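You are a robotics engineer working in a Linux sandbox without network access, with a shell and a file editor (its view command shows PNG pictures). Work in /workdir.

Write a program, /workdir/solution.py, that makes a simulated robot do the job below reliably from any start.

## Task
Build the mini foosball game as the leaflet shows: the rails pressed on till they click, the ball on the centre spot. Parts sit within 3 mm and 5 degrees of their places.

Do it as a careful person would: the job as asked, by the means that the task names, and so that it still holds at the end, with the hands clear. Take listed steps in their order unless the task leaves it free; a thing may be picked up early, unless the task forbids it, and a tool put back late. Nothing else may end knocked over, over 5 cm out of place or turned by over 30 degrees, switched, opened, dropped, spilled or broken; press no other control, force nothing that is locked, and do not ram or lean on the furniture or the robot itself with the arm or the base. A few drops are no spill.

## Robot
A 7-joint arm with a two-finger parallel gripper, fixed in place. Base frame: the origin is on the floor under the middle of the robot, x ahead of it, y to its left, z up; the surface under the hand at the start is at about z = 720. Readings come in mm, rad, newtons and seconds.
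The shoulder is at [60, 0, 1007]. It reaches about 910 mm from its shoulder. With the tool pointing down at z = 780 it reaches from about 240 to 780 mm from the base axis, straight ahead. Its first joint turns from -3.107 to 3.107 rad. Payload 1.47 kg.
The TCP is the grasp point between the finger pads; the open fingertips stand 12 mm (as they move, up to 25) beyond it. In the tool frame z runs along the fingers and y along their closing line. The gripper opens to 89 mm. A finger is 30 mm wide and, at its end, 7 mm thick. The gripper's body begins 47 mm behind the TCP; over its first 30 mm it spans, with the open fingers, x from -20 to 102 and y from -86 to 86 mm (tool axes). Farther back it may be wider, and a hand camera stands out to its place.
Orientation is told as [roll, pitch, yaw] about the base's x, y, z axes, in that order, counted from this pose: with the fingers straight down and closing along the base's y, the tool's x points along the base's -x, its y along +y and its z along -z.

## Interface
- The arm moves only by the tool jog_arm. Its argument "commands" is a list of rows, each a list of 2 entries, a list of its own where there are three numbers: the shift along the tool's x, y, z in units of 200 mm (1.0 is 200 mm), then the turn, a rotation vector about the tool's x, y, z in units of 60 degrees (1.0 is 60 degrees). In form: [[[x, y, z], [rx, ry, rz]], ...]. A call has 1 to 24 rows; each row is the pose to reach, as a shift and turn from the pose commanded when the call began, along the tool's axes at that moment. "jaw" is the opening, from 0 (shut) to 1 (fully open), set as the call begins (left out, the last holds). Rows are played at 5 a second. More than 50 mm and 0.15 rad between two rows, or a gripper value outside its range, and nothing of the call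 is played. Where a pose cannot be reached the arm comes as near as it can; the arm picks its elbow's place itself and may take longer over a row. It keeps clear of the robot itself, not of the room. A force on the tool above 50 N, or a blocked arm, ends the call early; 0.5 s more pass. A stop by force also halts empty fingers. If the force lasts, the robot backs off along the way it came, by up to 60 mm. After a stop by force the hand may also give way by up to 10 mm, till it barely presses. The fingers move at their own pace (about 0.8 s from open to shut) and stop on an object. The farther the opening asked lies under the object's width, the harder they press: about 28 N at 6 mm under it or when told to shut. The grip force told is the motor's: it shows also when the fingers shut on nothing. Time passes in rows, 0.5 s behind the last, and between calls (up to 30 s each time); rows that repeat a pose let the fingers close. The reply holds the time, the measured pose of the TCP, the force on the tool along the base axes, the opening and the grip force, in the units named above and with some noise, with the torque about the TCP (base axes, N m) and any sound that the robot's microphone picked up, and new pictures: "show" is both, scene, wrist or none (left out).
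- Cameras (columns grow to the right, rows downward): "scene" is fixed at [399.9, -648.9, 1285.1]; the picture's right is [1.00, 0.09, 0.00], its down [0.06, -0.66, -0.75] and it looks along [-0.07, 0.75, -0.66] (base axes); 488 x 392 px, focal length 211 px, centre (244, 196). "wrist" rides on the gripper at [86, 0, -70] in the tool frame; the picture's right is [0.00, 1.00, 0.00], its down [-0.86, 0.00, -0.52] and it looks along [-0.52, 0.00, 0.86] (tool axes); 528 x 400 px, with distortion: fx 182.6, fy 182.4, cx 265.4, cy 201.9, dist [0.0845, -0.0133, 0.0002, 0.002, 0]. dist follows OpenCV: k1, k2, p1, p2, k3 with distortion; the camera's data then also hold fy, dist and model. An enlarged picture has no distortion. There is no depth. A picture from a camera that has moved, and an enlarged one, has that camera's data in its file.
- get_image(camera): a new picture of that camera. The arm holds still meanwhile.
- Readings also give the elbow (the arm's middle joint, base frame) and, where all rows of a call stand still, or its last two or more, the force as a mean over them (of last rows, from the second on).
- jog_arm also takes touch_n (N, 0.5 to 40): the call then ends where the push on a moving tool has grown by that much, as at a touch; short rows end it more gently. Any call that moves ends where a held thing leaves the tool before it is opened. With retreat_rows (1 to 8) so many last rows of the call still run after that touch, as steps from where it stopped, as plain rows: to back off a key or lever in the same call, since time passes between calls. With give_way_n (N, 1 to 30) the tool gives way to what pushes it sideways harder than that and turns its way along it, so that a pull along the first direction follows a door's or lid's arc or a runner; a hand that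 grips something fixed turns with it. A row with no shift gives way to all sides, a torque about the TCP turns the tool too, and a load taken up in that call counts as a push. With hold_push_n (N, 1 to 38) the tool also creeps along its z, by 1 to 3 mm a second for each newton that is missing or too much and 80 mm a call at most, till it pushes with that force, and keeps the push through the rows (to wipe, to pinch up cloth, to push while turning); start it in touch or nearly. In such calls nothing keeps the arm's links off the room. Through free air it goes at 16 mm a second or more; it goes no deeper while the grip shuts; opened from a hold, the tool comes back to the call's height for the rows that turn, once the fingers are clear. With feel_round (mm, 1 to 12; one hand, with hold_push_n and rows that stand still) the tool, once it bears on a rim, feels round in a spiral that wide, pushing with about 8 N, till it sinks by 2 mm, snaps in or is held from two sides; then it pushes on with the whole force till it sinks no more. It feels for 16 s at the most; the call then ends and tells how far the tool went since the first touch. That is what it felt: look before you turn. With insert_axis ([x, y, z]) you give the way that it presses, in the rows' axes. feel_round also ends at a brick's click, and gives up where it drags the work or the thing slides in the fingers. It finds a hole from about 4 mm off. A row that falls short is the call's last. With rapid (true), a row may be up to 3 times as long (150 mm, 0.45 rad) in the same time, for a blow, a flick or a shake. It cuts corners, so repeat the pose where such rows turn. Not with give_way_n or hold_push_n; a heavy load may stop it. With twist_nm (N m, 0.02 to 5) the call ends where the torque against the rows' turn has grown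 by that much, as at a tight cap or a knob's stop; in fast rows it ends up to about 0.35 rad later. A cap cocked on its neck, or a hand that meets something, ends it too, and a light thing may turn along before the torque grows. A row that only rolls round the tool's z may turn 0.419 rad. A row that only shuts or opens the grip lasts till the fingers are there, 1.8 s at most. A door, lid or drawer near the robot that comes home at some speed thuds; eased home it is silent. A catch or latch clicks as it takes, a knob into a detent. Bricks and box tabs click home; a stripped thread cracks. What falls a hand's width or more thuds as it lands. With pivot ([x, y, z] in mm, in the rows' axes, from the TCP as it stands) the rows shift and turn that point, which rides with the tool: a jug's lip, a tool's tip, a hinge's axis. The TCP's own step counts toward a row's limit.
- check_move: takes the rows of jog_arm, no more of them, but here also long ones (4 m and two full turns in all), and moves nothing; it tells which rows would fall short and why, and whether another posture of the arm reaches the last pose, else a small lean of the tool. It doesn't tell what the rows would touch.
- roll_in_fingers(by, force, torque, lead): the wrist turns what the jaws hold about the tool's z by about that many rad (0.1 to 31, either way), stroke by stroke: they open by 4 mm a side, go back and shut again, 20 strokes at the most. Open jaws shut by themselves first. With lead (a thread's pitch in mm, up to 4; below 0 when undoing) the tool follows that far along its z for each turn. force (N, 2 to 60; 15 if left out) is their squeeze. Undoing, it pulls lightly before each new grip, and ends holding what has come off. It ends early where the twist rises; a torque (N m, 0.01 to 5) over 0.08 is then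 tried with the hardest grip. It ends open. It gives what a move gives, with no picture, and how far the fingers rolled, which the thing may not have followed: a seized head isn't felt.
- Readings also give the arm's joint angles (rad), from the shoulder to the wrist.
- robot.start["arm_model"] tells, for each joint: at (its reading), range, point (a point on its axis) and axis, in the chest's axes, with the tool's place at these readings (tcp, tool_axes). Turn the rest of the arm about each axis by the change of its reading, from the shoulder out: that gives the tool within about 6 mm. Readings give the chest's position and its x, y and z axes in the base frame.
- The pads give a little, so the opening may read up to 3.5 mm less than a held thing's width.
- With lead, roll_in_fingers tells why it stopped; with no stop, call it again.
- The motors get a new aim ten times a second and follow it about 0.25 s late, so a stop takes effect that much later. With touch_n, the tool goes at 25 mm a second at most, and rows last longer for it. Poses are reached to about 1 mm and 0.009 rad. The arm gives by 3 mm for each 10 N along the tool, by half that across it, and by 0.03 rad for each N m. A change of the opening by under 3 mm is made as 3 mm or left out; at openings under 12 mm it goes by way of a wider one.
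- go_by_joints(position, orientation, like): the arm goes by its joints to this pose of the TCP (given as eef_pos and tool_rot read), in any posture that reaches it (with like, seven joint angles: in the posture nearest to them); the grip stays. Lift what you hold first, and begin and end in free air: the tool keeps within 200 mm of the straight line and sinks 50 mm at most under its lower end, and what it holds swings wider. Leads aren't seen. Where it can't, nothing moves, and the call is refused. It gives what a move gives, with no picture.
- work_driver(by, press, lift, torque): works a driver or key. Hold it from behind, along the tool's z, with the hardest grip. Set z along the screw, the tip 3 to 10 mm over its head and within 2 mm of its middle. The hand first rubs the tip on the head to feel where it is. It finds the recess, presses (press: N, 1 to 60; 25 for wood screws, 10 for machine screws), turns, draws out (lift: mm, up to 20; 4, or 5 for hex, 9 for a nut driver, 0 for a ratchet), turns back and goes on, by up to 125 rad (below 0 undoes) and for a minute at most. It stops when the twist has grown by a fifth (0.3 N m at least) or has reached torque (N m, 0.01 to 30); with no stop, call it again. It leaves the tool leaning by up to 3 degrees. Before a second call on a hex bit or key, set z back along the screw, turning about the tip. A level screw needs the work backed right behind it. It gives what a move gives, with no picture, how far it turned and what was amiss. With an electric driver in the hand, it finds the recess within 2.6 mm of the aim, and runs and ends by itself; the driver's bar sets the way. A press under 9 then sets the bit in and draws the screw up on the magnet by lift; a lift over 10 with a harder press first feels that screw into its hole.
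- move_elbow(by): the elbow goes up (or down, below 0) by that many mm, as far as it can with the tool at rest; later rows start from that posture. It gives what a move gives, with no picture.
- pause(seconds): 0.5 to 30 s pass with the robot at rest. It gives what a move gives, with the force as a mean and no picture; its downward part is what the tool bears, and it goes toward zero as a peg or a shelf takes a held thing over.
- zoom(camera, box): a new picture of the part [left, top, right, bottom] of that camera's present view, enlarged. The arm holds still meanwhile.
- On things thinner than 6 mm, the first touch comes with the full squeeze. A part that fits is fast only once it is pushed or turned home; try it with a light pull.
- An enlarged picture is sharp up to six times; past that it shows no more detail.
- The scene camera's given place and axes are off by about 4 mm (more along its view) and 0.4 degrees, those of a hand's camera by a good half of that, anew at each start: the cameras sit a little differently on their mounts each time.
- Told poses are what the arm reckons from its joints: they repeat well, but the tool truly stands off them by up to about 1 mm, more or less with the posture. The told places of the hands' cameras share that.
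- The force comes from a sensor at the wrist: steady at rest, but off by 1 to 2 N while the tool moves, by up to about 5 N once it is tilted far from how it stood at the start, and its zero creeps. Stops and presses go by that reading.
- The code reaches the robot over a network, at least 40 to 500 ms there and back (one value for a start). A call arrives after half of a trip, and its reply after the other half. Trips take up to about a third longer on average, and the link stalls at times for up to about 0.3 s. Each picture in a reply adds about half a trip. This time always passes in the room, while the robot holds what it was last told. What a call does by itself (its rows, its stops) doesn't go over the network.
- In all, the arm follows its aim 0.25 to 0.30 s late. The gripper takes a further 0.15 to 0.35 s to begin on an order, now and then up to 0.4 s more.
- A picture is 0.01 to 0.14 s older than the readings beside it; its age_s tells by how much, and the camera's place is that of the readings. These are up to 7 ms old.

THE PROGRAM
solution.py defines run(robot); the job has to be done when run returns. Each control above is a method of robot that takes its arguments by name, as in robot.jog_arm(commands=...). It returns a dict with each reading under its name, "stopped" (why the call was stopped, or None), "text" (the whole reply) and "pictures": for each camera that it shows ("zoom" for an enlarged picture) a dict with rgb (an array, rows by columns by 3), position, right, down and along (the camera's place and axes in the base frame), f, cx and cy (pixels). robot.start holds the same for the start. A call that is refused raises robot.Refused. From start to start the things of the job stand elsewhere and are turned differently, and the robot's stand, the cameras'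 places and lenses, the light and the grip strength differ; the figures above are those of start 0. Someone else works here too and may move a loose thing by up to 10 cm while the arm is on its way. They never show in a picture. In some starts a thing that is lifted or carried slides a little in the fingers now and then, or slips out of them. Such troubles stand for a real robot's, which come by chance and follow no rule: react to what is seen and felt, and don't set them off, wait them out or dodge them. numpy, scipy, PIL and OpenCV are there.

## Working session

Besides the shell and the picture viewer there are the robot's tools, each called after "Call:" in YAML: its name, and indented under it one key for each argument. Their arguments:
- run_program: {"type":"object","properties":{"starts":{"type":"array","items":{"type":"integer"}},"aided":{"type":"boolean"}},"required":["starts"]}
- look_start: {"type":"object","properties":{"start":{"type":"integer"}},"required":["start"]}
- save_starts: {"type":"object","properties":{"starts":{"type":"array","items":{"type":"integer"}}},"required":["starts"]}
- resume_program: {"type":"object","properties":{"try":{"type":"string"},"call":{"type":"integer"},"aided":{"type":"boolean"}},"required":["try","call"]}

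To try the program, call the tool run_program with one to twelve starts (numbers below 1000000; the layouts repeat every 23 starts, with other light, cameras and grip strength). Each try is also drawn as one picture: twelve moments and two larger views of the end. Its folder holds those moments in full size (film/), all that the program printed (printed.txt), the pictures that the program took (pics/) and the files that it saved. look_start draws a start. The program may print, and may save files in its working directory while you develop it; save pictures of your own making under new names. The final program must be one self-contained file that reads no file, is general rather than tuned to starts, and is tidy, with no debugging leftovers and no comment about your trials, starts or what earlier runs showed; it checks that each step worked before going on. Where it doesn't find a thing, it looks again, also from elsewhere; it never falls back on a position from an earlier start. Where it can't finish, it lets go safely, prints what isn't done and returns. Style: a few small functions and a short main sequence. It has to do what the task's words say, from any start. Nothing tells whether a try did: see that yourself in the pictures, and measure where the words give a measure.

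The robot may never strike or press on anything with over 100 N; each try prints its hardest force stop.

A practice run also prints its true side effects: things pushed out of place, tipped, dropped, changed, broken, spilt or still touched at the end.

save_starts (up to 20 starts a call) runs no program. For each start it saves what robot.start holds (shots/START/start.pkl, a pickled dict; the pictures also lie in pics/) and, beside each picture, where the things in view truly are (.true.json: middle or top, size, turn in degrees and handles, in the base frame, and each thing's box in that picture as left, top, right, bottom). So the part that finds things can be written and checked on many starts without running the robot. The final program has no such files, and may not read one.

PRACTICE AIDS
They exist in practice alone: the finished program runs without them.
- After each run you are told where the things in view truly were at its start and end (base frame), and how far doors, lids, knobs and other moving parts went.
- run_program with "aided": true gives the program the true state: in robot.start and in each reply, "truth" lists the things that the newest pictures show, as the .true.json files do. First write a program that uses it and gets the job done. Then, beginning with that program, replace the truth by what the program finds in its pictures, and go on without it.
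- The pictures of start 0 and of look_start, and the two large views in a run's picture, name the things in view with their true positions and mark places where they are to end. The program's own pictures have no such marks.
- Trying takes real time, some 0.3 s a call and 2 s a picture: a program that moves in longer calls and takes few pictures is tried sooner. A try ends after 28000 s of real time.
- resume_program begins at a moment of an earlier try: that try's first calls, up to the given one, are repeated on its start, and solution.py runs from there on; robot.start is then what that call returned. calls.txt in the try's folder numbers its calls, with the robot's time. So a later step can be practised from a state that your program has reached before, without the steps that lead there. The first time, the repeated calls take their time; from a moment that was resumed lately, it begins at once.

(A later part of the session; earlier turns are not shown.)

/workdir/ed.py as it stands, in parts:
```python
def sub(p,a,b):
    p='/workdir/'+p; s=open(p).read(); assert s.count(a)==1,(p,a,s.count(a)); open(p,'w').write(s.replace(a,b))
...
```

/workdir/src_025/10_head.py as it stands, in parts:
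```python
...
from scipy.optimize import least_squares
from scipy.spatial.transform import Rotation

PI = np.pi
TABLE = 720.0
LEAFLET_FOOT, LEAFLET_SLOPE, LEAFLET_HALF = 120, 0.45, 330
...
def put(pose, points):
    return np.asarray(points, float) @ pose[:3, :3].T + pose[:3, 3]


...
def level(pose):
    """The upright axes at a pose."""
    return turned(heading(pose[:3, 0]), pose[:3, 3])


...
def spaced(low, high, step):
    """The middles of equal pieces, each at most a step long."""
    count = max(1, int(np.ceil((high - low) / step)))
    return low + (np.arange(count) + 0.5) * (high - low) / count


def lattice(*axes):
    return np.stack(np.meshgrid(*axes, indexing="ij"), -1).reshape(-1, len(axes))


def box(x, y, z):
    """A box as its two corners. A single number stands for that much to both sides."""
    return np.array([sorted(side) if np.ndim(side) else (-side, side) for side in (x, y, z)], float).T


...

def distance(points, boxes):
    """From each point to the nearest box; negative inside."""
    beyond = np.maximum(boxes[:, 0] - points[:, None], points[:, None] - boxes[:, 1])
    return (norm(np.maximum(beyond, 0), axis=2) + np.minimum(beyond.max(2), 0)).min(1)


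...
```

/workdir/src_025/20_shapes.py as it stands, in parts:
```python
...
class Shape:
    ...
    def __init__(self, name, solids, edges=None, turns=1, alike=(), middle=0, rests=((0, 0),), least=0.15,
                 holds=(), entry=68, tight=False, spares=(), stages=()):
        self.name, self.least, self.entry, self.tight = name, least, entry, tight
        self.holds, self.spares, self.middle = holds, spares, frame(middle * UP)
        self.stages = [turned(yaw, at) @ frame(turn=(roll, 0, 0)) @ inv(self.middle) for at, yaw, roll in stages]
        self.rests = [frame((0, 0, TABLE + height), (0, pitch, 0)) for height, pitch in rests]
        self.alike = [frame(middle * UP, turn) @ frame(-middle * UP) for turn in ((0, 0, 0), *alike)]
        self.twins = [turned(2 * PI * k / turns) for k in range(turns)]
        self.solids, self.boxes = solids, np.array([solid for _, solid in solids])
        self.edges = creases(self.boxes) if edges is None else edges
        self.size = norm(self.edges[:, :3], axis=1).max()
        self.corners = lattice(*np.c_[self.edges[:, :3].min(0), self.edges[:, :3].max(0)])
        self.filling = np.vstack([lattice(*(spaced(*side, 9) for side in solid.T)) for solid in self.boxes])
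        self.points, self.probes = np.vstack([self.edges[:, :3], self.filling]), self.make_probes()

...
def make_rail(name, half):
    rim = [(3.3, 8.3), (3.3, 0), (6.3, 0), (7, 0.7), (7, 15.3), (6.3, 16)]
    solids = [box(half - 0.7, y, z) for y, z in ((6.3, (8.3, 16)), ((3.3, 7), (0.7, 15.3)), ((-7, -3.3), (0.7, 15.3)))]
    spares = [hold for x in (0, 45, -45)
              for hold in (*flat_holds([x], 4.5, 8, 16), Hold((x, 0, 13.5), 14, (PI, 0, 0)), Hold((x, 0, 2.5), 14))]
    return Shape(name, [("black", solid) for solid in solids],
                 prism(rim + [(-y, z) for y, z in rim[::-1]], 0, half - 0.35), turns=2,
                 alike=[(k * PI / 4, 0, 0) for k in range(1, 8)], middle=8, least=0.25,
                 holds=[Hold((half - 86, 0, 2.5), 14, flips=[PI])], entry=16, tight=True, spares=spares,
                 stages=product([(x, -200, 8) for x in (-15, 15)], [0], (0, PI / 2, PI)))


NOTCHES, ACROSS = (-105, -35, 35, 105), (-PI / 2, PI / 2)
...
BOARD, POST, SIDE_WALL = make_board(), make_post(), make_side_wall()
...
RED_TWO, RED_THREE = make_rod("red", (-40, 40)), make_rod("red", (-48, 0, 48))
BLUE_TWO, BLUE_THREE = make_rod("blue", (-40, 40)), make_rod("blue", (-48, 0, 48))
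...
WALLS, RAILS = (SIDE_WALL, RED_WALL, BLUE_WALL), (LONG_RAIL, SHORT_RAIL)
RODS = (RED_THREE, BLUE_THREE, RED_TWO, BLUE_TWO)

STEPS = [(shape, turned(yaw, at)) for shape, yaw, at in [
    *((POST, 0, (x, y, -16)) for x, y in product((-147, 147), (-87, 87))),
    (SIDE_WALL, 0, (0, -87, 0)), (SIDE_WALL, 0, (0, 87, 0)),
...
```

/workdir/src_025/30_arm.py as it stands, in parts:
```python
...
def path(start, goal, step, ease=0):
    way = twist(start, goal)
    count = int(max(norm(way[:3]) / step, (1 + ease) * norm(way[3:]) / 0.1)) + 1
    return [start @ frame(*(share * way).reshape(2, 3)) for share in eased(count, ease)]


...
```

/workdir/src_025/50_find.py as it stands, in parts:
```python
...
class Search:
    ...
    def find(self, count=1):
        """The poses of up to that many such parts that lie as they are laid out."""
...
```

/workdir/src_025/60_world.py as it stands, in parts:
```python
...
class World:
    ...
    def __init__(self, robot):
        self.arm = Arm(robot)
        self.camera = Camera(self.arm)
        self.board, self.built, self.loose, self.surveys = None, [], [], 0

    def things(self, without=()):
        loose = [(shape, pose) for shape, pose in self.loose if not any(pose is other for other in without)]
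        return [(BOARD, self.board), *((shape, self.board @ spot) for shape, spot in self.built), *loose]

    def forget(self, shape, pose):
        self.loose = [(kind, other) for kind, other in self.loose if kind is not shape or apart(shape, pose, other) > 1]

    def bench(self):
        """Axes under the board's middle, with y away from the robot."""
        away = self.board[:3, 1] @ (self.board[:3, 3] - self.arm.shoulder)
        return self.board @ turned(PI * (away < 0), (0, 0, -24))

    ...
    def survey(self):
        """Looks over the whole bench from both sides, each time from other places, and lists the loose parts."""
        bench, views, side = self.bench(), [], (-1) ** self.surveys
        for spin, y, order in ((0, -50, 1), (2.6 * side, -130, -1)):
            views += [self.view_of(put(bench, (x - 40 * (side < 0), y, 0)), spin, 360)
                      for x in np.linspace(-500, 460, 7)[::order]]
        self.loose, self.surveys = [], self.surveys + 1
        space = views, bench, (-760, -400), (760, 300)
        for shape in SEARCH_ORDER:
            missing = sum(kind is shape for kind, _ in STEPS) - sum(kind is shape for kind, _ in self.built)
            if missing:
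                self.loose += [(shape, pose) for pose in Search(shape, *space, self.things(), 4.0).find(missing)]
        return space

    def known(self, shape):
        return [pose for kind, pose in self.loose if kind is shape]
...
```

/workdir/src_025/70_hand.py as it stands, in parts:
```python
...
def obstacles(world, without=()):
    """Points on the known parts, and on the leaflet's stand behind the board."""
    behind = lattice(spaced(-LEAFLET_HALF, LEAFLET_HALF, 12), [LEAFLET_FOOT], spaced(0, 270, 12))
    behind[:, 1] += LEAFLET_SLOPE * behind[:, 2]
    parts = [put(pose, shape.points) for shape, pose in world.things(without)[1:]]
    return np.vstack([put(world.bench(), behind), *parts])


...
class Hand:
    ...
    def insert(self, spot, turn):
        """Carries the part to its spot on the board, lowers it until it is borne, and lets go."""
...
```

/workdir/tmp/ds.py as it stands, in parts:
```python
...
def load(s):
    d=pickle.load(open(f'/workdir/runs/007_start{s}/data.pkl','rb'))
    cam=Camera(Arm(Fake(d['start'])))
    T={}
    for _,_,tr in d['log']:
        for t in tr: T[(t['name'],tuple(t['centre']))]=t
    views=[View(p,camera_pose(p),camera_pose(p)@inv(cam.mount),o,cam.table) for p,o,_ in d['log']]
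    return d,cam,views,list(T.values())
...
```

```bash
cd /workdir && cat src/70_hand.py src/90_run.py; cat dbg/log.py dbg/drop.py dbg/odds.py; cat sm2.sh sm.sh lg.sh
```

```text
# ---------------------------------------------------------------- choosing a grip

Grip = namedtuple("Grip", "tool width opening dislike")
Plan = namedtuple("Plan", "cost pose grip goal")
AWKWARD, IMPOSSIBLE = 150, 750


def grips(holds):
    """The ways to take a part by these holds, with the tool's pose in the part's axes."""
    for (rank, hold), lean, slack in product(enumerate(holds), 0.18 * np.arange(-4, 5), (12, 6)):
        pad = frame(hold.tip, hold.turn) @ frame((10 * np.cos(lean) + 15.5 * abs(np.sin(lean))) * UP, (0, lean, 0))
        for flip in hold.flips:
            tool = pad @ turned(flip) @ DOWN @ frame((0, 0, 10 - fingertip(hold.width)))
            yield Grip(tool, hold.width, hold.width + slack, 0.7 * rank + 10 * lean ** 2 + 12 - slack)


def meeting(pose, grip):
    """The tool pose and opening for a grip. The faces of a wall that lies flat are met aslant, from a little above."""
    slant = -0.3 * pose[2, 1] * (grip.width == 6 and abs(pose[2, 1]) > 0.9)
    return pose @ frame(18 * UP, (slant, 0, 0)) @ frame(-18 * UP) @ grip.tool, grip.opening + 95 * abs(slant)


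def obstacles(world, without=()):
    """Points on the known parts, and on the leaflet's stand behind the board."""
    behind = lattice(spaced(-LEAFLET_HALF, LEAFLET_HALF, 12), [LEAFLET_FOOT], spaced(0, 270, 12))
    behind[:, 1] += LEAFLET_SLOPE * behind[:, 2]
    parts = [put(pose, shape.points) for shape, pose in world.things(without)[1:]]
    return np.vstack([put(world.bench(), behind), *parts])


def strain(world, tool, opening, points):
    """How awkward a tool pose is: near the arm's limits, or with the hand near the table, the board or the points."""
    arm, boxes, local = world.arm, hand_boxes(opening), put(inv(tool), points)
    corners = put(inv(world.board) @ tool, vertices(boxes)).reshape(-1, 3)
    above = np.minimum(corners[:, 2] + 24, distance(corners, BOARD.boxes))
    near = local[(local[:, 2] < 35) & (abs(local[:, :2]).max(1) < 115)]
    room = distance(near, boxes).min(initial=above[:24].min() - 10)
    spare = min(arm.spare_reach(tool), arm.spare_reach(raised(tool, 100)) + 10)
    bend, spin = np.abs(arm.wrist(tool))
    lean = np.arccos(np.clip(-tool[2, 2], -1, 1))
    shortfalls = np.array([(35 - spare) / 12, -spare, 5 - room, -4 * room, -4 * above.min(), (0.42 - bend) * 60,
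                           (spin - 2.4) * 5, (spin - 2.85) * 60, (lean - 0.8) * 6, (lean - 1.35) * 200])
    return np.sum(np.maximum(shortfalls, 0) ** 2)


def plan(hand, shape, sources, goals, holds, extras=None):
    """Chooses a part, a grip and a goal, which may cost extra, so that the hand has room and reach at both ends."""
    world, best = hand.world, Plan(np.inf, None, None, None)
    before, after = obstacles(world), obstacles(world, sources)
    ends = [(goal @ twin, extra) for goal, extra in zip(goals, extras or [0] * len(goals)) for twin in shape.twins]
    for grip in sorted(grips(holds), key=lambda grip: grip.dislike):
        placings = []
        for pose in (source @ twin for source in sources for twin in shape.twins if grip.dislike < best.cost):
            tool, opening = meeting(pose, grip)
            cost = grip.dislike + strain(world, tool, opening, before) + 20 * hand.misses(tool, opening)
            if cost < min(best.cost, IMPOSSIBLE):
                placings = placings or [(extra + strain(world, goal @ grip.tool, grip.width + 12, after), goal)
                                        for goal, extra in ends]
                for more, goal in placings:
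                    turn = abs(world.arm.polar(tool)[3] - world.arm.polar(goal @ grip.tool)[3])
                    best = min(best, Plan(cost + more + 0.3 * turn, pose, grip, goal), key=lambda entry: entry.cost)
    return best


def detour(hand, shape, sources, goal):
    """A plan that takes a part to a free place, if possible one from which it can be built in at once."""
    world = hand.world
    stages = [stage for stage in (world.bench() @ stage for stage in shape.stages)
              if all(distance(put(inv(pose) @ stage, shape.points), kind.boxes).min() > -0.5
                     for kind, pose in world.things(sources)[1:])]
    onward = [min(plan(hand, shape, [stage], [goal], shape.holds).cost, 100) for stage in stages]
    return plan(hand, shape, sources, stages, [*shape.holds, *shape.spares], onward)


# ---------------------------------------------------------------- taking and placing

class Hand:
    """Handles one part at a time. self.held is its pose in the tool frame, self.home where it was taken."""

    def __init__(self, world):
        self.world, self.arm, self.camera = world, world.arm, world.camera
        self.shape, self.held, self.home, self.width, self.missed = None, None, None, 0, []

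    def misses(self, tool, opening):
        """How often such a grip has failed."""
        return sum(norm(twist(tool, other) / (15, 15, 15, 0.3, 0.3, 0.3)) < 1 and opening > tried - 1
                   for other, tried in self.missed)

    def holding(self):
        return self.held is not None and -4.5 < self.arm.opening - self.width < 1.5

    def check(self):
        if not self.holding():
            raise Trouble("it is not in the fingers")

    def approach(self, shape, pose, grip):
        """Brings the open fingers before a part; an upright one is measured twice on the way. Returns its pose."""
        tool, opening = meeting(pose, grip)
        if pose[2, 2] < 0.8 or tool[2, 2] > -0.7:
            self.arm.travel(tool @ frame(-45 * UP), jaw=opening / FULL_OPENING)
            return pose
        for height, shift in ((CLEAR + 50, 7), (put(pose, shape.corners)[:, 2].max() + 45, 3)):
            tool = pose @ grip.tool
            hover = tool @ frame((height - tool[2, 3]) / tool[2, 2] * UP)
            if shift > 3:
                self.arm.travel(self.arm.aloft(hover), jaw=opening / FULL_OPENING)
            else:
                self.arm.reach(hover)
            rating, seen = measure(shape, pose, self.camera.study(shape, pose, 400), shift, self.world.things())
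            if rating < 0.06:
                raise Trouble("it is not where it was")
            pose = min((seen @ twin for twin in shape.twins), key=lambda other: norm(twist(pose, other)[3:]))
        return pose

    def grasp(self, shape, pose, grip):
        self.world.forget(shape, pose)
        self.shape, self.width = shape, grip.width
        self.home = self.approach(shape, pose, grip)
        tool, opening = meeting(self.home, grip)
        self.missed.append((tool, opening))
        self.arm.reach(tool, 5, start=tool @ frame(twist(tool, self.arm.pose)[2] * UP))
        self.arm.jaws(max(0, grip.width - 9))
        self.held = inv(grip.tool)
        self.check()
        self.missed.pop()

    def carry(self, pose, lower=False):
        """Lifts the part and takes it to above the pose, or on down to it."""
        tool = pose @ inv(self.held)
        poses = self.arm.route(tool, put(self.held, self.shape.corners))
        self.arm.follow(poses + path(poses[-1], tool, 18, 1) if lower else poses)

    def measure(self, turn=0.005):
        """Finds the part's pose in the fingers from close views; it may have slid down, or turned that much."""
        for _ in range(3):
            self.check()
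            tool, before = self.arm.pose, self.held
            views = self.camera.study(self.shape, tool @ before)
            fits = [fit(self.shape, raised(tool @ before, -sunk), views, (slide, 0.5, slide, 0.001, turn, 0.001),
                        tool @ frame((0, 0, 15))) for sunk, slide in ((0, 2), (4, 5), (11, 5), (18, 5))]
            pose, support = max((fits[0][0], fits[0][1] + 0.02), *fits, key=lambda result: result[1])
            self.held = inv(tool) @ pose
            if support > 0.3 and apart(self.shape, before, self.held) < 5:
                return
            turn = turn if support > 0.3 else 0.1
        raise Trouble("it is not seen in the fingers")

    def over(self, pose, above, along=0, dip=0):
        """The tool pose that has the part above the pose, shifted along itself and with one end dipped."""
        return pose @ frame((along, 0, above), (0, dip / self.shape.corners[-1, 0], 0)) @ inv(self.held)

    def enter(self, seat):
        """Leads the part into its guides; between two posts one end goes first. Tells whether it went freely."""
        stops = [(7, -1.3, 4.5), (-0.5, -1.3, 4.5), (-0.5, 1.3, 4.5), (-5, 1.3, 0), (-7, 0, 0)]
        stops = np.array(stops if self.shape.tight else [(2.5, 0, 0), (-8, 0, 0)]) + (self.shape.entry, 0, 0)
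        path = [row for one, other in zip(stops, stops[1:]) for row in np.linspace(one, other, 6)[1:]]
        self.arm.settle(self.over(seat, *stops[0]), self.held)
        torque = np.array(self.arm.reply["wrist_torque"])
        touched = self.arm.follow([self.over(seat, *row) for row in path], touch_n=4)
        return not touched and abs((self.arm.reply["wrist_torque"] - torque) @ self.arm.pose[:3, 1]) < 0.2

    def insert(self, spot, turn):
        """Carries the part to its spot on the board, lowers it until it is borne, and lets go."""
        arm, world, entry = self.arm, self.world, self.shape.entry
        self.carry(raised(world.board @ spot, entry + 25), lower=not self.shape.tight)
        for attempt in range(5):
            self.measure(0.1 if attempt else turn)
            arm.line(self.over(world.board @ spot, entry + 8), 8, touch_n=5)
            world.track_board(self.camera.look(), [(self.shape, arm.pose @ self.held)])
            self.measure()
            seat = world.board @ spot
            if self.enter(seat):
                arm.line(self.over(seat, -0.5), 4, touch_n=6)
            elif self.shape is POST and arm.pose[2, 3] < self.over(seat, entry + 1.5)[2, 3]:
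                arm.follow([arm.pose] * 2, hold_push_n=8, feel_round=2, insert_axis=list(-arm.pose[2, :3]))
            self.check()
            if arm.pose[2, 3] - self.over(seat, 0)[2, 3] < 4:
                return self.let_go()
            arm.line(self.over(seat, entry + 20), 10)
        raise Trouble("it does not go in")

    def set_down(self, pose):
        """Carries the part to the pose, lowers it until it is borne, and lets go."""
        self.carry(pose)
        if not self.arm.line(raised(pose, 20) @ inv(self.held), 10, touch_n=5):
            self.arm.line(raised(pose, -8) @ inv(self.held), 2, touch_n=3)
        self.check()
        self.let_go()

    def let_go(self):
        self.held = None
        self.arm.jaws(max(self.width + 10, self.arm.opening))
        self.arm.line(self.arm.pose @ frame(-35 * UP), 6)
        self.arm.line(self.arm.aloft(self.arm.pose))

    def give_up(self):
        """Frees the hand; a part that is still in it goes back to where it was taken. Tells where to look for it."""
        for again in (False, True):
            with suppress(Trouble):
                if self.holding():
                    if again:
                        self.arm.straighten()
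                    self.set_down(self.home)
                    return self.home[:3, 3]
        spot = self.arm.pose[:3, 3]
        with suppress(Trouble):
            self.let_go()
        return spot

    def touch(self, place):
        """Sets the shut fingertips down on the place; returns the tool pose that belongs to it."""
        arm, points = self.arm, obstacles(self.world)
        tool = min((raised(place, fingertip(0)) @ turned(flip) @ DOWN for flip in (0, PI)),
                   key=lambda pose: strain(self.world, pose, 0, points) + norm(twist(arm.pose, pose)[3:]))
        arm.travel(raised(tool, 25), jaw=0)
        arm.line(raised(tool, -5), 3, touch_n=4)
        return tool

    def tip_over(self, pose):
        """Tips a rail on the bench over by its far edge, away from the robot; returns where it should then be."""
        axes = turned(heading(self.world.bench()[:3, 0]), (pose @ self.shape.middle)[:3, 3])
        self.touch(axes @ frame((0, 9, 7)))
        self.arm.line(frame(22 * axes[:3, 1]) @ self.arm.pose, 2)
        self.arm.line(raised(self.arm.pose, 30), 10)
        return axes @ frame((0, 15, 0), (-PI / 2, 0, 0)) @ inv(axes) @ pose

    def press(self, spot, clicks):
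        """Presses a rail down with shut fingers, harder and harder, until there is one more click."""
        arm = self.arm
        for along in (0, 50, -50):
            if arm.clicks > clicks:
                return
            tool = self.touch(self.world.board @ spot @ frame((along, 0, 16)))
            with suppress(Trouble):
                while arm.clicks == clicks and arm.reply["force"][2] < 44 and abs(arm.pose[2, 3] - tool[2, 3]) < 5:
                    arm.follow([frame(np.multiply(arm.reply["force"], (0.15, 0.15, 0)) - 2.5 * UP) @ arm.pose])
            arm.line(raised(tool, 60), 10)
        if arm.clicks == clicks:
            raise Trouble("it does not click")


# ---------------------------------------------------------------- the job

REACH = 695.0


def draw_board(world, hand):
    """Draws the board nearer by its first side wall, if the place of the other is out of reach."""
    arm, out = world.arm, put(world.bench(), (0, 87, 0))[:2] - world.arm.shoulder[:2]
    if norm(out) < REACH + 10:
        return
    shift = frame((*(out * (REACH / norm(out) - 1)), 0))
    for shape, pose in world.loose:
        if distance(put(inv(shift @ world.board) @ pose, shape.filling), BOARD.boxes).min() < 12:
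            _, pose, grip, goal = plan(hand, shape, [pose], [shift @ pose], [*shape.holds, *shape.spares])
            hand.grasp(shape, pose, grip)
            hand.set_down(goal)
            world.loose.append((shape, goal))
    wall = world.board @ world.built[-1][1]
    _, pose, grip, _ = plan(hand, SIDE_WALL, [wall], [shift @ wall], SIDE_WALL.holds[:1])
    hand.shape, hand.width = SIDE_WALL, grip.width
    arm.travel(pose @ grip.tool @ frame(-60 * UP), jaw=grip.opening / FULL_OPENING)
    arm.reach(pose @ grip.tool, 5)
    arm.jaws(0)
    before = arm.pose
    arm.line(shift @ before, 4, touch_n=30)
    world.board = frame((*(arm.pose - before)[:2, 3], 0)) @ world.board
    hand.let_go()
    world.check_board()


def restage(world, hand, shape, way):
    """Sets a part down so that it can be taken the right way, and finds it there; a rod swings upright by itself."""
    hand.grasp(shape, way.pose, way.grip)
    hand.set_down(way.goal)
    pose = level(way.goal) if shape in RODS else way.goal
    if shape in RAILS and pose[2, 2] < 0.5:
        pose = hand.tip_over(pose)
    return world.identify(shape, [pose]) or world.search_near(shape, pose[:3, 3])


def seated(shape, pose, spot):
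    miss = twist(spot, pose)
    return norm(miss[:2]) < 2.2 and abs(miss[2]) < 3.5 and (shape is BALL or norm(miss[3:]) < 0.08)


def build(world, hand, shape, spot):
    """Brings one part to its spot. Whenever a check fails, the part is found anew and taken again."""
    found, reason = [], "it does not sit right"
    for attempt in range(12):
        sources, hand.shape = found or world.locate(shape), shape
< truncated lines 292-306 >
...hape, spot))
            found = world.identify(shape, [world.board @ pose]) or [world.board @ pose]
        except Trouble as trouble:
            reason, last_seen = trouble, hand.give_up()
            world.check_board()
            found = world.search_near(hand.shape, last_seen)
            found = found if hand.shape is shape else []
    raise Trouble(reason)


def run(robot):
    world = World(robot)
    hand, done = Hand(world), 0
    try:
        world.arm.straighten()
        world.find_board()
        world.calibrate()
        for shape, spot in world.steps():
            clicks = world.arm.clicks
            build(world, hand, shape, spot)
            if shape in RAILS:
                hand.press(spot, clicks)
            done += 1
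    except Trouble as trouble:
        print(f"Stopped: {trouble}. Not done: {', '.join(shape.name for shape, _ in STEPS[done:])}.")
        hand.give_up()
    with suppress(Trouble):
        world.arm.line(world.arm.aloft(raised(world.arm.pose, 70)))


# ======== debugging hooks
import time as _time, pickle as _pickle, traceback as _tb, re as _re
_L=open('log.txt','w'); _F=open('fits.pkl','wb'); _S=dict(t=0,n=0,truth=[],views=0)
def LOG(*a): print(f"[{_S['n']} {_S['t']:.0f}]",*a,file=_L,flush=True)
def _f(v,n=1): return '('+' '.join(f'{x:.{n}f}' for x in np.ravel(v))+')'
def _tw(a,b): t=twist(a,b); return _f(t[:3],2)+_f(np.degrees(t[3:]),2)
class _Robot:
    def __init__(s,r):
        s.r=r; s.start=r.start; s.Refused=r.Refused
    def __getattr__(s,k):
        def call(**kw):
            r=getattr(s.r,k)(**kw); _S['n']+=1; _S['t']=r.get('t',_S['t'])
            if r.get('truth'): _S['truth']=r['truth']
            if r.get('pictures'): _S['views']+=1
            if k not in('zoom','get_image','check_move'):
                o={a:(round(b,2) if isinstance(b,float) else b) for a,b in kw.items() if a not in('commands','insert_axis','position','orientation','like')}
                extra=[l for l in r['text'].split('\n') if not _re.match(r'(t|eef_pos|tool_rot|force|wrist_torque|gripper_width|finger_force|joint angles|elbow|chest position|chest axes|joints allow[^:]*|mean force):',l) and l.strip()]
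                LOG('  .',k,len(kw.get('commands',())),o or '',_f(r['eef_pos']),_f(np.degrees(r['tool_rot'])),'F',_f(r['force']),'T',_f(r['wrist_torque'],2),'w',r['gripper_width'],'J3/7',_f(np.array(r['joint angles'])[[2,6]],2),' | '.join(extra).replace('the force on the tool changed by as much as was asked; the commanded pose now lies on the row\'s line, as far along as the tool got','TOUCH')[:400])
            return r
        return call
def _wrap(name,after,owner=None):
    g=globals(); f=getattr(owner,name) if owner else g[name]
    def w(*a,**k):
        try: r=f(*a,**k)
        except Trouble as e: LOG('TROUBLE in',name,e); raise
        after(r,*a,**k); return r
    if owner: setattr(owner,name,w)
    else: g[name]=w
_depth=[0]
def _draw(view,shape,pose):
    im=view.rgb.clip(0,255).astype('u1')
    P=put(pose,shape.outline(put(inv(pose),view.pose[:3,3]))[:,:3]); P=P[view.sees(P)]
    for u,v in view.pixels(P): im[int(round(v)):,int(round(u)):][:2,:2]=(255,0,255)
    return im
def _fit_after(r,shape,pose,views,spread,axes=None,others=()):
    if len(views)<=4:
        _pickle.dump(dict(n=_S['n'],k=[v.k for v in views],shape=shape.name,pose=pose,got=r,spread=spread,axes=axes,others=[(k.name,p) for k,p in others],views=[(v.focal,v.centre,v.pose,v.hand,v.opening) for v in views]),_F); _F.flush()
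        if r[1]>=_S.get(('best',_S['n']),0):
            A=pose if axes is None else axes
            LOG('  fit',shape.name,len(views),_tw(A,r[0]@inv(pose)@A),round(r[1],2))
            _S[('best',_S['n'])]=r[1]; cv2.imwrite(f"v{_S['n']:04d}.jpg",np.hstack([_draw(v,shape,r[0]) for v in views])[...,::-1],[1,92])
_V=[]
_wrap('__init__',lambda r,v,*a: (setattr(v,'k',_S['views']),_V.append(v),_V.__setitem__(slice(0,max(0,len(_V)-20)),[None]*max(0,len(_V)-20))),View)
_wrap('fit',_fit_after)
_wrap('measure',lambda r,shape,pose,views,*a,**k: len(views)<=4 and LOG(' measure',shape.name,round(r[0],2),_f(r[1][:3,3]),_f(r[1][2,:3],2)))
def _lean(p): return round(float(np.degrees(np.arccos(np.clip(-p[2,2],-1,1)))))
def _ptxt(r,h): return 'none' if r.pose is None else ' '.join(map(str,(round(r.cost),_f(r.pose[:3,3]),'up',_f(r.pose[2,:3],2),'grip',_f(r.grip.tool[:3,3]),r.grip.opening,'lean',_lean(r.pose@r.grip.tool),_lean(r.goal@r.grip.tool),'spin',round(h.arm.polar(r.pose@r.grip.tool)[3],2),round(h.arm.polar(r.goal@r.grip.tool)[3],2),'to',_f((inv(h.world.bench())@r.goal)[:3,3],0),_f(r.goal[2,:3],0))))
_wrap('plan',lambda r,h,shape,*a,**k: LOG('PLAN',shape.name,_ptxt(r,h)))
_wrap('survey',lambda r,w: LOG('SURVEY missing',[s.name for s in SEARCH_ORDER if sum(k is s for k,_ in STEPS)>sum(k is s for k,_ in w.things())]),World)
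_wrap('rated',lambda r,s,n,fallen=False: LOG('FALLEN' if fallen else 'FIND',s.shape.name,*[f'{a:.2f}{_f(p[:3,3],0)}{_f(p[2,:3],1)}' for a,p in r[:n//2+1]]),Search)
_wrap('identify',lambda r,w,shape,g: LOG('IDENTIFY',shape.name,len(g),*[_f(p[:3,3])+_f(p[2,:3],2) for p in r]),World)
_wrap('calibrate',lambda r,w: LOG('CAL',_f(w.camera.mount[:3,3],2),_f(Rotation.from_matrix(w.camera.mount[:3,:3]).as_rotvec(),5),_f(w.board[:3,3])),World)
_wrap('inspect',lambda r,w,shape,spot: LOG('INSPECT',shape.name,_tw(spot,r),round(_S.get(('best',_S['n']),0),2),'' if seated(shape,r,spot) else 'NOT SEATED'),World)
for _n in ('grasp','insert','set_down','press','tip_over'): _wrap(_n,lambda r,h,*a,_n=_n,**k: LOG(_n.upper(),h.shape.name,'done'),Hand)
_near=World.search_near
def _search_near(w,shape,spot):
    i=len(_V); r=_near(w,shape,spot)
    _pickle.dump(dict(shape=shape.name,spot=spot,table=w.camera.table,things=[(s.name,p) for s,p in w.things()[:len(w.things())-len(r)]],found=r,truth=_S['truth'],views=[(v.rgb.astype('u1'),v.focal,v.centre,v.pose,v.hand,v.opening,v.k) for v in _V[i:] if v]),open(f"near{_S['n']:04d}.pkl",'wb')); return r
World.search_near=_search_near
_run=run
def run(robot):
    t0=_time.process_time()
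    try: _run(_Robot(robot))
    except Exception: LOG(_tb.format_exc()); print(_tb.format_exc().strip().split('\n')[-1])
    LOG('END cpu',round(_time.process_time()-t0),'views',_S['views'])


# ======== practice only: let parts fall in mid-carry
_D=dict(rows=None,todo=None)
_KINDS=[range(0,4),range(4,6),range(6,8),range(8,12),range(12,16),range(16,17)]
_follow=Arm.follow
def _dropping(s,poses):
    _D['rows']=None; h=_D['hand']
    if h.shape in (SIDE_WALL,*RODS,*RAILS) and _D['rng'].random()<TILT:
        part=s.pose@h.held; A=part.copy(); A[:3,3]=s.pose[:3,3]
        goals=[raised(A@frame(turn=(a,0,0))@inv(A)@s.pose,10) for a in (-.75,.75)]
        goal=max(goals,key=lambda g: min(s.spare_reach(g),20)+100*min(s.wrist(g)[0],.5)+_D['rng'].random())
        with suppress(Trouble): _follow(s,path(s.pose,goal,20))
        poses=[s.pose]; LOG('WILL TILT')
    _follow(s,(poses+poses[-1:]*5)[:5],jaw=min(1,(s.opening+22)/89)); LOG('DROPPED')
    raise Trouble('dropped by the harness')
def _follow2(s,poses,**o):
    if _D['rows'] is not None:
        n=_D['rows']
        if n<len(poses):
            if n: _follow(s,poses[:n])
            _dropping(s,poses[n:])
        _D['rows']-=len(poses)
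    return _follow(s,poses,**o)
Arm.follow=_follow2
_carry=Hand.carry
def _carry2(h,pose,**kw):
    if _D['todo'] is None:
        _D['rng']=r=np.random.default_rng(int(h.arm.robot.start['pictures']['wrist']['rgb'].astype(int).sum())+SALT)
        _D['todo']={int(r.choice(k)) for k,p in zip(_KINDS,ODDS) if r.random()<p}; LOG('WILL DROP',sorted(_D['todo']))
    k=len(h.world.built); _D['hand']=h
    if k in _D['todo'] and h.shape is STEPS[k][0]:
        _D['todo'].remove(k); _D['rows']=int(_D['rng'].integers(11,36))
    try: _carry(h,pose,**kw)
    except Trouble: _D['rows']=None; raise
    if _D['rows'] is not None: _dropping(h.arm,[h.arm.pose])
Hand.carry=_carry2
def _true(r,w,shape,g):
    key=shape.name.replace('2-','two-').replace('3-','three-')
    LOG('  TRUE',*[f"{_f(t['centre'],0)}y{t['yaw']:.0f}t{t['tilt']}" for t in _S['truth'] if key in t['name']])
_wrap('identify',_true,World)
SALT,ODDS,TILT=1,(.4,.7,.3,.7,.9,.3),.5
#!/bin/bash
# sm2.sh run [from] [to]: recovery story
r=$(basename $1); awk -F'[][ ]' -v a=${2:-0} -v b=${3:-99999} '$2>=a && $2<=b' /workdir/runs/$r/log.txt | grep -E 'WILL|DROPPED|TROUBLE|heard: [^s]|SURVEY|NOT SEATED|SET_DOWN|TIP_OVER|IDENTIFY|TRUE|FALLEN|END|Error|Refused|left the tool|out of reach' | grep -v 'by the harness' | sed -E 's/\. jog_arm [0-9]+ (\{[^}]*\})? *(\([^)]*\)).* (heard|stopped)/\2 \3/; s/\. jog_arm.*out of reach.*/short/; s/  */ /g; s/-0\.0+\b/0/g; s/\b0\.0+\b/0/g' | cut -c1-${W:-170}
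#!/bin/bash
# sm.sh runs... : troubles, sounds and ends
for r in "$@"; do r=$(basename $r); echo "== $r snaps $(grep -c 'heard: snap' /workdir/runs/$r/log.txt) feels $(grep -c feel_round /workdir/runs/$r/log.txt)"; grep -E 'TROUBLE|heard: [^s]|SURVEY missing ..[a-z]|NOT SEATED|SET_DOWN|TIP_OVER|IDENTIFY|END|Error|Refused|left the tool|out of reach' /workdir/runs/$r/log.txt | sed -E 's/\. jog_arm.* (heard|stopped)/\1/; s/\. jog_arm.*out of reach.*/short/; s/  */ /g' | cut -c1-110; done
#!/bin/bash
# lg.sh run from to : the log's calls in that range
awk -F'[][ ]' -v a=$2 -v b=$3 '$2>=a && $2<=b' /workdir/runs/$1/log.txt | sed 's/ J3.7 ([^)]*)//; s/jog_arm //; s/  */ /g' | cut -c1-${4:-190}
```

```bash
cd /workdir && sed -n 44,75p src/90_run.py; cat ed.py; cat tmp/t25.py; cat tmp/near.py
```

```text
def build(world, hand, shape, spot):
    """Brings one part to its spot. Whenever a check fails, the part is found anew and taken again."""
    found, reason = [], "it does not sit right"
    for attempt in range(12):
        sources, hand.shape = found or world.locate(shape), shape
        try:
            if shape is SIDE_WALL and world.built[-1][0] is SIDE_WALL:
                draw_board(world, hand)
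            way = plan(hand, shape, sources, [world.board @ spot], shape.holds)
            other = detour(hand, shape, sources, world.board @ spot) if way.cost > AWKWARD else way
            if min(way.cost, other.cost) > IMPOSSIBLE:
                raise Trouble("the hand cannot get at it")
            if other.cost < way.cost:
                found = restage(world, hand, shape, other)
                continue
            hand.grasp(shape, way.pose, way.grip)
            hand.insert(inv(world.board) @ way.goal, 0.03 if attempt else 0.005)
            pose = world.inspect(shape, spot)
            if seated(shape, pose, spot):
                return world.built.append((shape, spot))
            found = world.identify(shape, [world.board @ pose]) or [world.board @ pose]
        except Trouble as trouble:
            reason, last_seen = trouble, hand.give_up()
            world.check_board()
            found = world.search_near(hand.shape, last_seen)
            found = found if hand.shape is shape else []
    raise Trouble(reason)


def run(robot):
def sub(p,a,b):
    p='/workdir/'+p; s=open(p).read(); assert s.count(a)==1,(p,a,s.count(a)); open(p,'w').write(s.replace(a,b))
def between(p,a,b,new):
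    p='/workdir/'+p; s=open(p).read(); i=s.index(a); j=s.index(b,i+1) if b else len(s); open(p,'w').write(s[:i]+new+s[j:])
# offline check of the planner for lying parts
from ds import *
import time
cal=pickle.load(open('/workdir/tmp/cal.pkl','rb'))
def lean(p): return round(float(np.degrees(np.arccos(np.clip(-p[2,2],-1,1)))))
rng=np.random.default_rng(0)
for s in map(int,sys.argv[1:]):
    d,cam,views,T=load(s); X,B=cal[s]
    w=World(Fake(d['start'])); w.board=B; h=Hand(w); R=w.arm.polar(B)[1]
    if R>618: w.board=frame((*(unit(B[:2,3]-w.arm.shoulder[:2])*(608-R)),0))@B
    print('==',s,round(R)); st=w.steps()
    for k,roll,z in ((1,PI/2,12),(4,PI/2,3),(5,PI/2,3),(6,PI/2,3),(7,PI/2,3),(7,-PI/2,24),(9,PI/2,7),(13,PI/2,7),(15,PI,8)):
        sh,spot=st[k]; w.built=st[:k]; out=[]; t0=time.time()
        for i in range(3):
            p=w.bench()@turned(rng.uniform(-PI,PI) if k<4 else rng.uniform(-.3,.3)+PI*(i%2),(rng.uniform(-200,200),-200,z))@frame(turn=(roll,0,0))@inv(sh.middle)
            w.loose=[(sh,p)]
            a=plan(h,sh,[p],[w.board@spot],sh.holds); b=detour(h,sh,[p],w.board@spot)
            if b.pose is None: out.append('NONE'); continue
            g=level(b.goal) if sh in RODS else b.goal; w.loose=[(sh,g)]; c=plan(h,sh,[g],[w.board@spot],sh.holds)
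            out.append(f"{a.cost:.0f}/{b.cost:.0f} L{lean(b.pose@b.grip.tool)},{lean(b.goal@b.grip.tool)} {(inv(w.bench())@b.goal)[:2,3].round().astype(int)} >{c.cost:.0f} L{c.grip and lean(meeting(c.pose,c.grip)[0])}")
        print(sh.name,'|',' | '.join(out),'t',round((time.time()-t0)/3,1))
from ds import *
import time
SH={s.name:s for s in (BOARD,*SEARCH_ORDER)}
def loadnear(f):
    d=pickle.load(open(f,'rb')); vs=[]
    for rgb,focal,centre,pose,hand,opening,k in d['views']:
        v=View.__new__(View); v.rgb=rgb.astype(np.float32); v.focal,v.centre,v.pose,v.hand,v.opening=focal,centre,pose,hand,opening; vs.append(v)
    B=d['things'][0][1]; bench=B@turned(PI*(B[:3,1]@(B[:3,3]-(60,0,1007))<0),(0,0,-24))
    d['bench']=bench; key=re.search(r'\d+_start\d+',f)[0]; TC=json.load(open('/workdir/tmp/tc.json'))
    for v in vs: v.table=np.float32(d.get('table',TC.get(key)))
    return d,SH[d['shape']],vs,[(SH[n],p) for n,p in d['things']]
def txt(R): return ' '.join(f'{r:.2f}{p[:3,3].round().astype(int).tolist()}{p[2,:3].round(1).tolist()}' for r,p in R)
def crop(v,items,at,half=110,scale=2):
    im=draw(v,items,scale); u,w=(v.pixels(at)*scale).astype(int); h=half*scale
    return np.pad(im,((h,h),(h,h),(0,0)))[np.clip(w,0,im.shape[0]):,np.clip(u,0,im.shape[1]):][:2*h,:2*h]
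if __name__=='__main__':
    ims=[]
    for f in sys.argv[1:]:
        d,sh,vs,oth=loadnear(f); t0=time.time()
        x=put(inv(d['bench']),d['spot'])[0]; A=Search(sh,vs[:5],d['bench'],(x-320,-380),(x+320,240),oth)
        R0,R1=A.rated(3),A.rated(6,True)
        print(f[-30:],sh.name,round(time.time()-t0),'\n  N',txt(R0[:2]),'\n  F',txt(R1[:3]))
        p=max(R0+R1,key=lambda e:e[0])[1]; c=put(p,sh.corners).mean(0)
        ims+=[crop(v,[(sh,p)],c,100,2) for v in sorted(vs[:5],key=lambda v:norm(v.pixels(c)-np.array(v.rgb.shape[1::-1])/2))[:3]]
    sheet(ims,'o',3)
```

```bash
cd /workdir && cat > tmp/e1.py <<'EOF'
import sys; sys.path.insert(0,'/workdir')
from ed import *
sub('src/10_head.py','from scipy.spatial.transform','from scipy.spatial import KDTree\nfrom scipy.spatial.transform')
sub('src/10_head.py','''def distance(points, boxes):''','''def fill(boxes):
    return np.vstack([lattice(*(spaced(*side, 9) for side in solid.T)) for solid in boxes])


def distance(points, boxes):''')
sub('src/20_shapes.py','''        self.filling = np.vstack([lattice(*(spaced(*side, 9) for side in solid.T)) for solid in self.boxes])
''','''        self.filling = fill(self.boxes)
''')
sub('src/20_shapes.py','''stages=product([(x, -200, 8) for x in (-15, 15)], [0], (0, PI / 2, PI)))''',
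 '''stages=product([(x, -83, 102) for x in (-147, 147)], ACROSS, (0.25, 0.25 - PI / 2)))''')
sub('src/20_shapes.py','''RODS = (RED_THREE, BLUE_THREE, RED_TWO, BLUE_TWO)
''','''RODS = (RED_THREE, BLUE_THREE, RED_TWO, BLUE_TWO)
RIM = fill([box(172, (y, y), (-24, 4)) for y in (-105, 105)] + [box((x, x), 105, (-24, 4)) for x in (-172, 172)])
STAND, RACK = fill([box(153, 25, (-4, 16))]), fill([box(x, 25, (-49, 13)) for x in ((-93, -85), (85, 93))])
''')
# world
sub('src/60_world.py','''        self.board, self.built, self.loose, self.surveys = None, [], [], 0
''','''        self.board, self.built, self.loose, self.holders, self.surveys = None, [], [], [], 0
''')
sub('src/60_world.py','''    def forget(self, shape, pose):''','''    def obstacles(self, without=()):
        """Points on the known parts and their holders, on the board's rim and on the leaflet's stand behind it."""
        behind = lattice(spaced(-LEAFLET_HALF, LEAFLET_HALF, 12), [LEAFLET_FOOT], spaced(0, 270, 12))
        behind[:, 1] += LEAFLET_SLOPE * behind[:, 2]
        parts = [put(pose, shape.points) for shape, pose in self.things(without)[1:]]
        return np.vstack([put(self.bench(), behind), put(self.board, RIM), *self.holders, *parts])

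    def forget(self, shape, pose):''')
sub('src/60_world.py','''.find(missing)]
        return space''','''.find(missing)]
        self.holders = self.holders or [put(level(pose), RACK if shape in RODS else STAND) for shape, pose in self.loose
                                        if shape is SIDE_WALL or shape in RODS and abs(pose[2, 3] - TABLE - 49) < 3]
        return space''')
EOF
ls runs | tail -12; ls runs/025_start112 | grep -v '^v' | head -30; python3 - <<'EOF'
import json,glob
f=sorted(glob.glob('/workdir/shots/1/pics/*scene*.true.json'))[0]
for t in json.load(open(f)) if isinstance(json.load(open(f)),list) else json.load(open(f)).get('things'):
    print({k:t[k] for k in t if k in('name','centre','size','yaw')})
EOF
```

```text
024_start105
024_start106
024_start107
024_start108
025_start110
025_start111
025_start112
025_start113
025_start114
025_start116
025_start118
025_start119
calls.txt
film
film.png
fits.pkl
log.txt
near0224.pkl
near0254.pkl
near0366.pkl
near0395.pkl
near0424.pkl
near0455.pkl
near0484.pkl
near0515.pkl
near0544.pkl
near0575.pkl
near0604.pkl
near0635.pkl
near0664.pkl
near0695.pkl
pics
printed.txt
solution.py
{'name': 'game board', 'centre': [470.0, 533.0, 732.0], 'size': [344.0, 210.0, 24.0], 'yaw': -41.0}
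{'name': 'corner post', 'centre': [311.0, 403.0, 762.0], 'size': [24.0, 24.0, 84.0], 'yaw': -16.0}
{'name': 'corner post', 'centre': [410.0, 193.0, 762.0], 'size': [24.0, 24.0, 84.0], 'yaw': 78.0}
{'name': 'corner post', 'centre': [177.0, 497.0, 762.0], 'size': [24.0, 24.0, 84.0], 'yaw': -176.0}
{'name': 'corner post', 'centre': [352.0, 308.0, 762.0], 'size': [24.0, 24.0, 84.0], 'yaw': 43.0}
{'name': 'side wall', 'centre': [562.0, 295.0, 754.0], 'size': [281.0, 6.0, 60.0], 'yaw': 45.0}
{'name': 'red goal wall', 'centre': [435.0, 334.0, 750.0], 'size': [161.0, 27.0, 60.0], 'yaw': -54.0}
{'name': 'side wall', 'centre': [593.0, 264.0, 754.0], 'size': [281.0, 6.0, 60.0], 'yaw': 45.0}
{'name': 'blue goal wall', 'centre': [289.0, 504.0, 750.0], 'size': [161.0, 27.0, 60.0], 'yaw': -43.0}
{'name': 'red two-player rod', 'centre': [203.0, 664.0, 758.0], 'size': [16.0, 273.0, 54.0], 'yaw': -44.0}
{'name': 'blue three-player rod', 'centre': [195.0, 732.0, 758.0], 'size': [16.0, 273.0, 54.0], 'yaw': 136.0}
{'name': 'red three-player rod', 'centre': [126.0, 739.0, 758.0], 'size': [16.0, 273.0, 54.0], 'yaw': -44.0}
{'name': 'blue two-player rod', 'centre': [272.0, 657.0, 758.0], 'size': [16.0, 273.0, 54.0], 'yaw': 136.0}
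{'name': 'small ball', 'centre': [-28.0, 704.0, 734.0], 'size': [20.0, 20.0, 20.0], 'yaw': -25.0}
{'name': 'long rail', 'centre': [742.0, 302.0, 728.0], 'size': [268.0, 14.0, 16.0], 'yaw': 39.0}
{'name': 'short rail', 'centre': [596.0, 135.0, 728.0], 'size': [148.0, 14.0, 16.0], 'yaw': 28.0}
```

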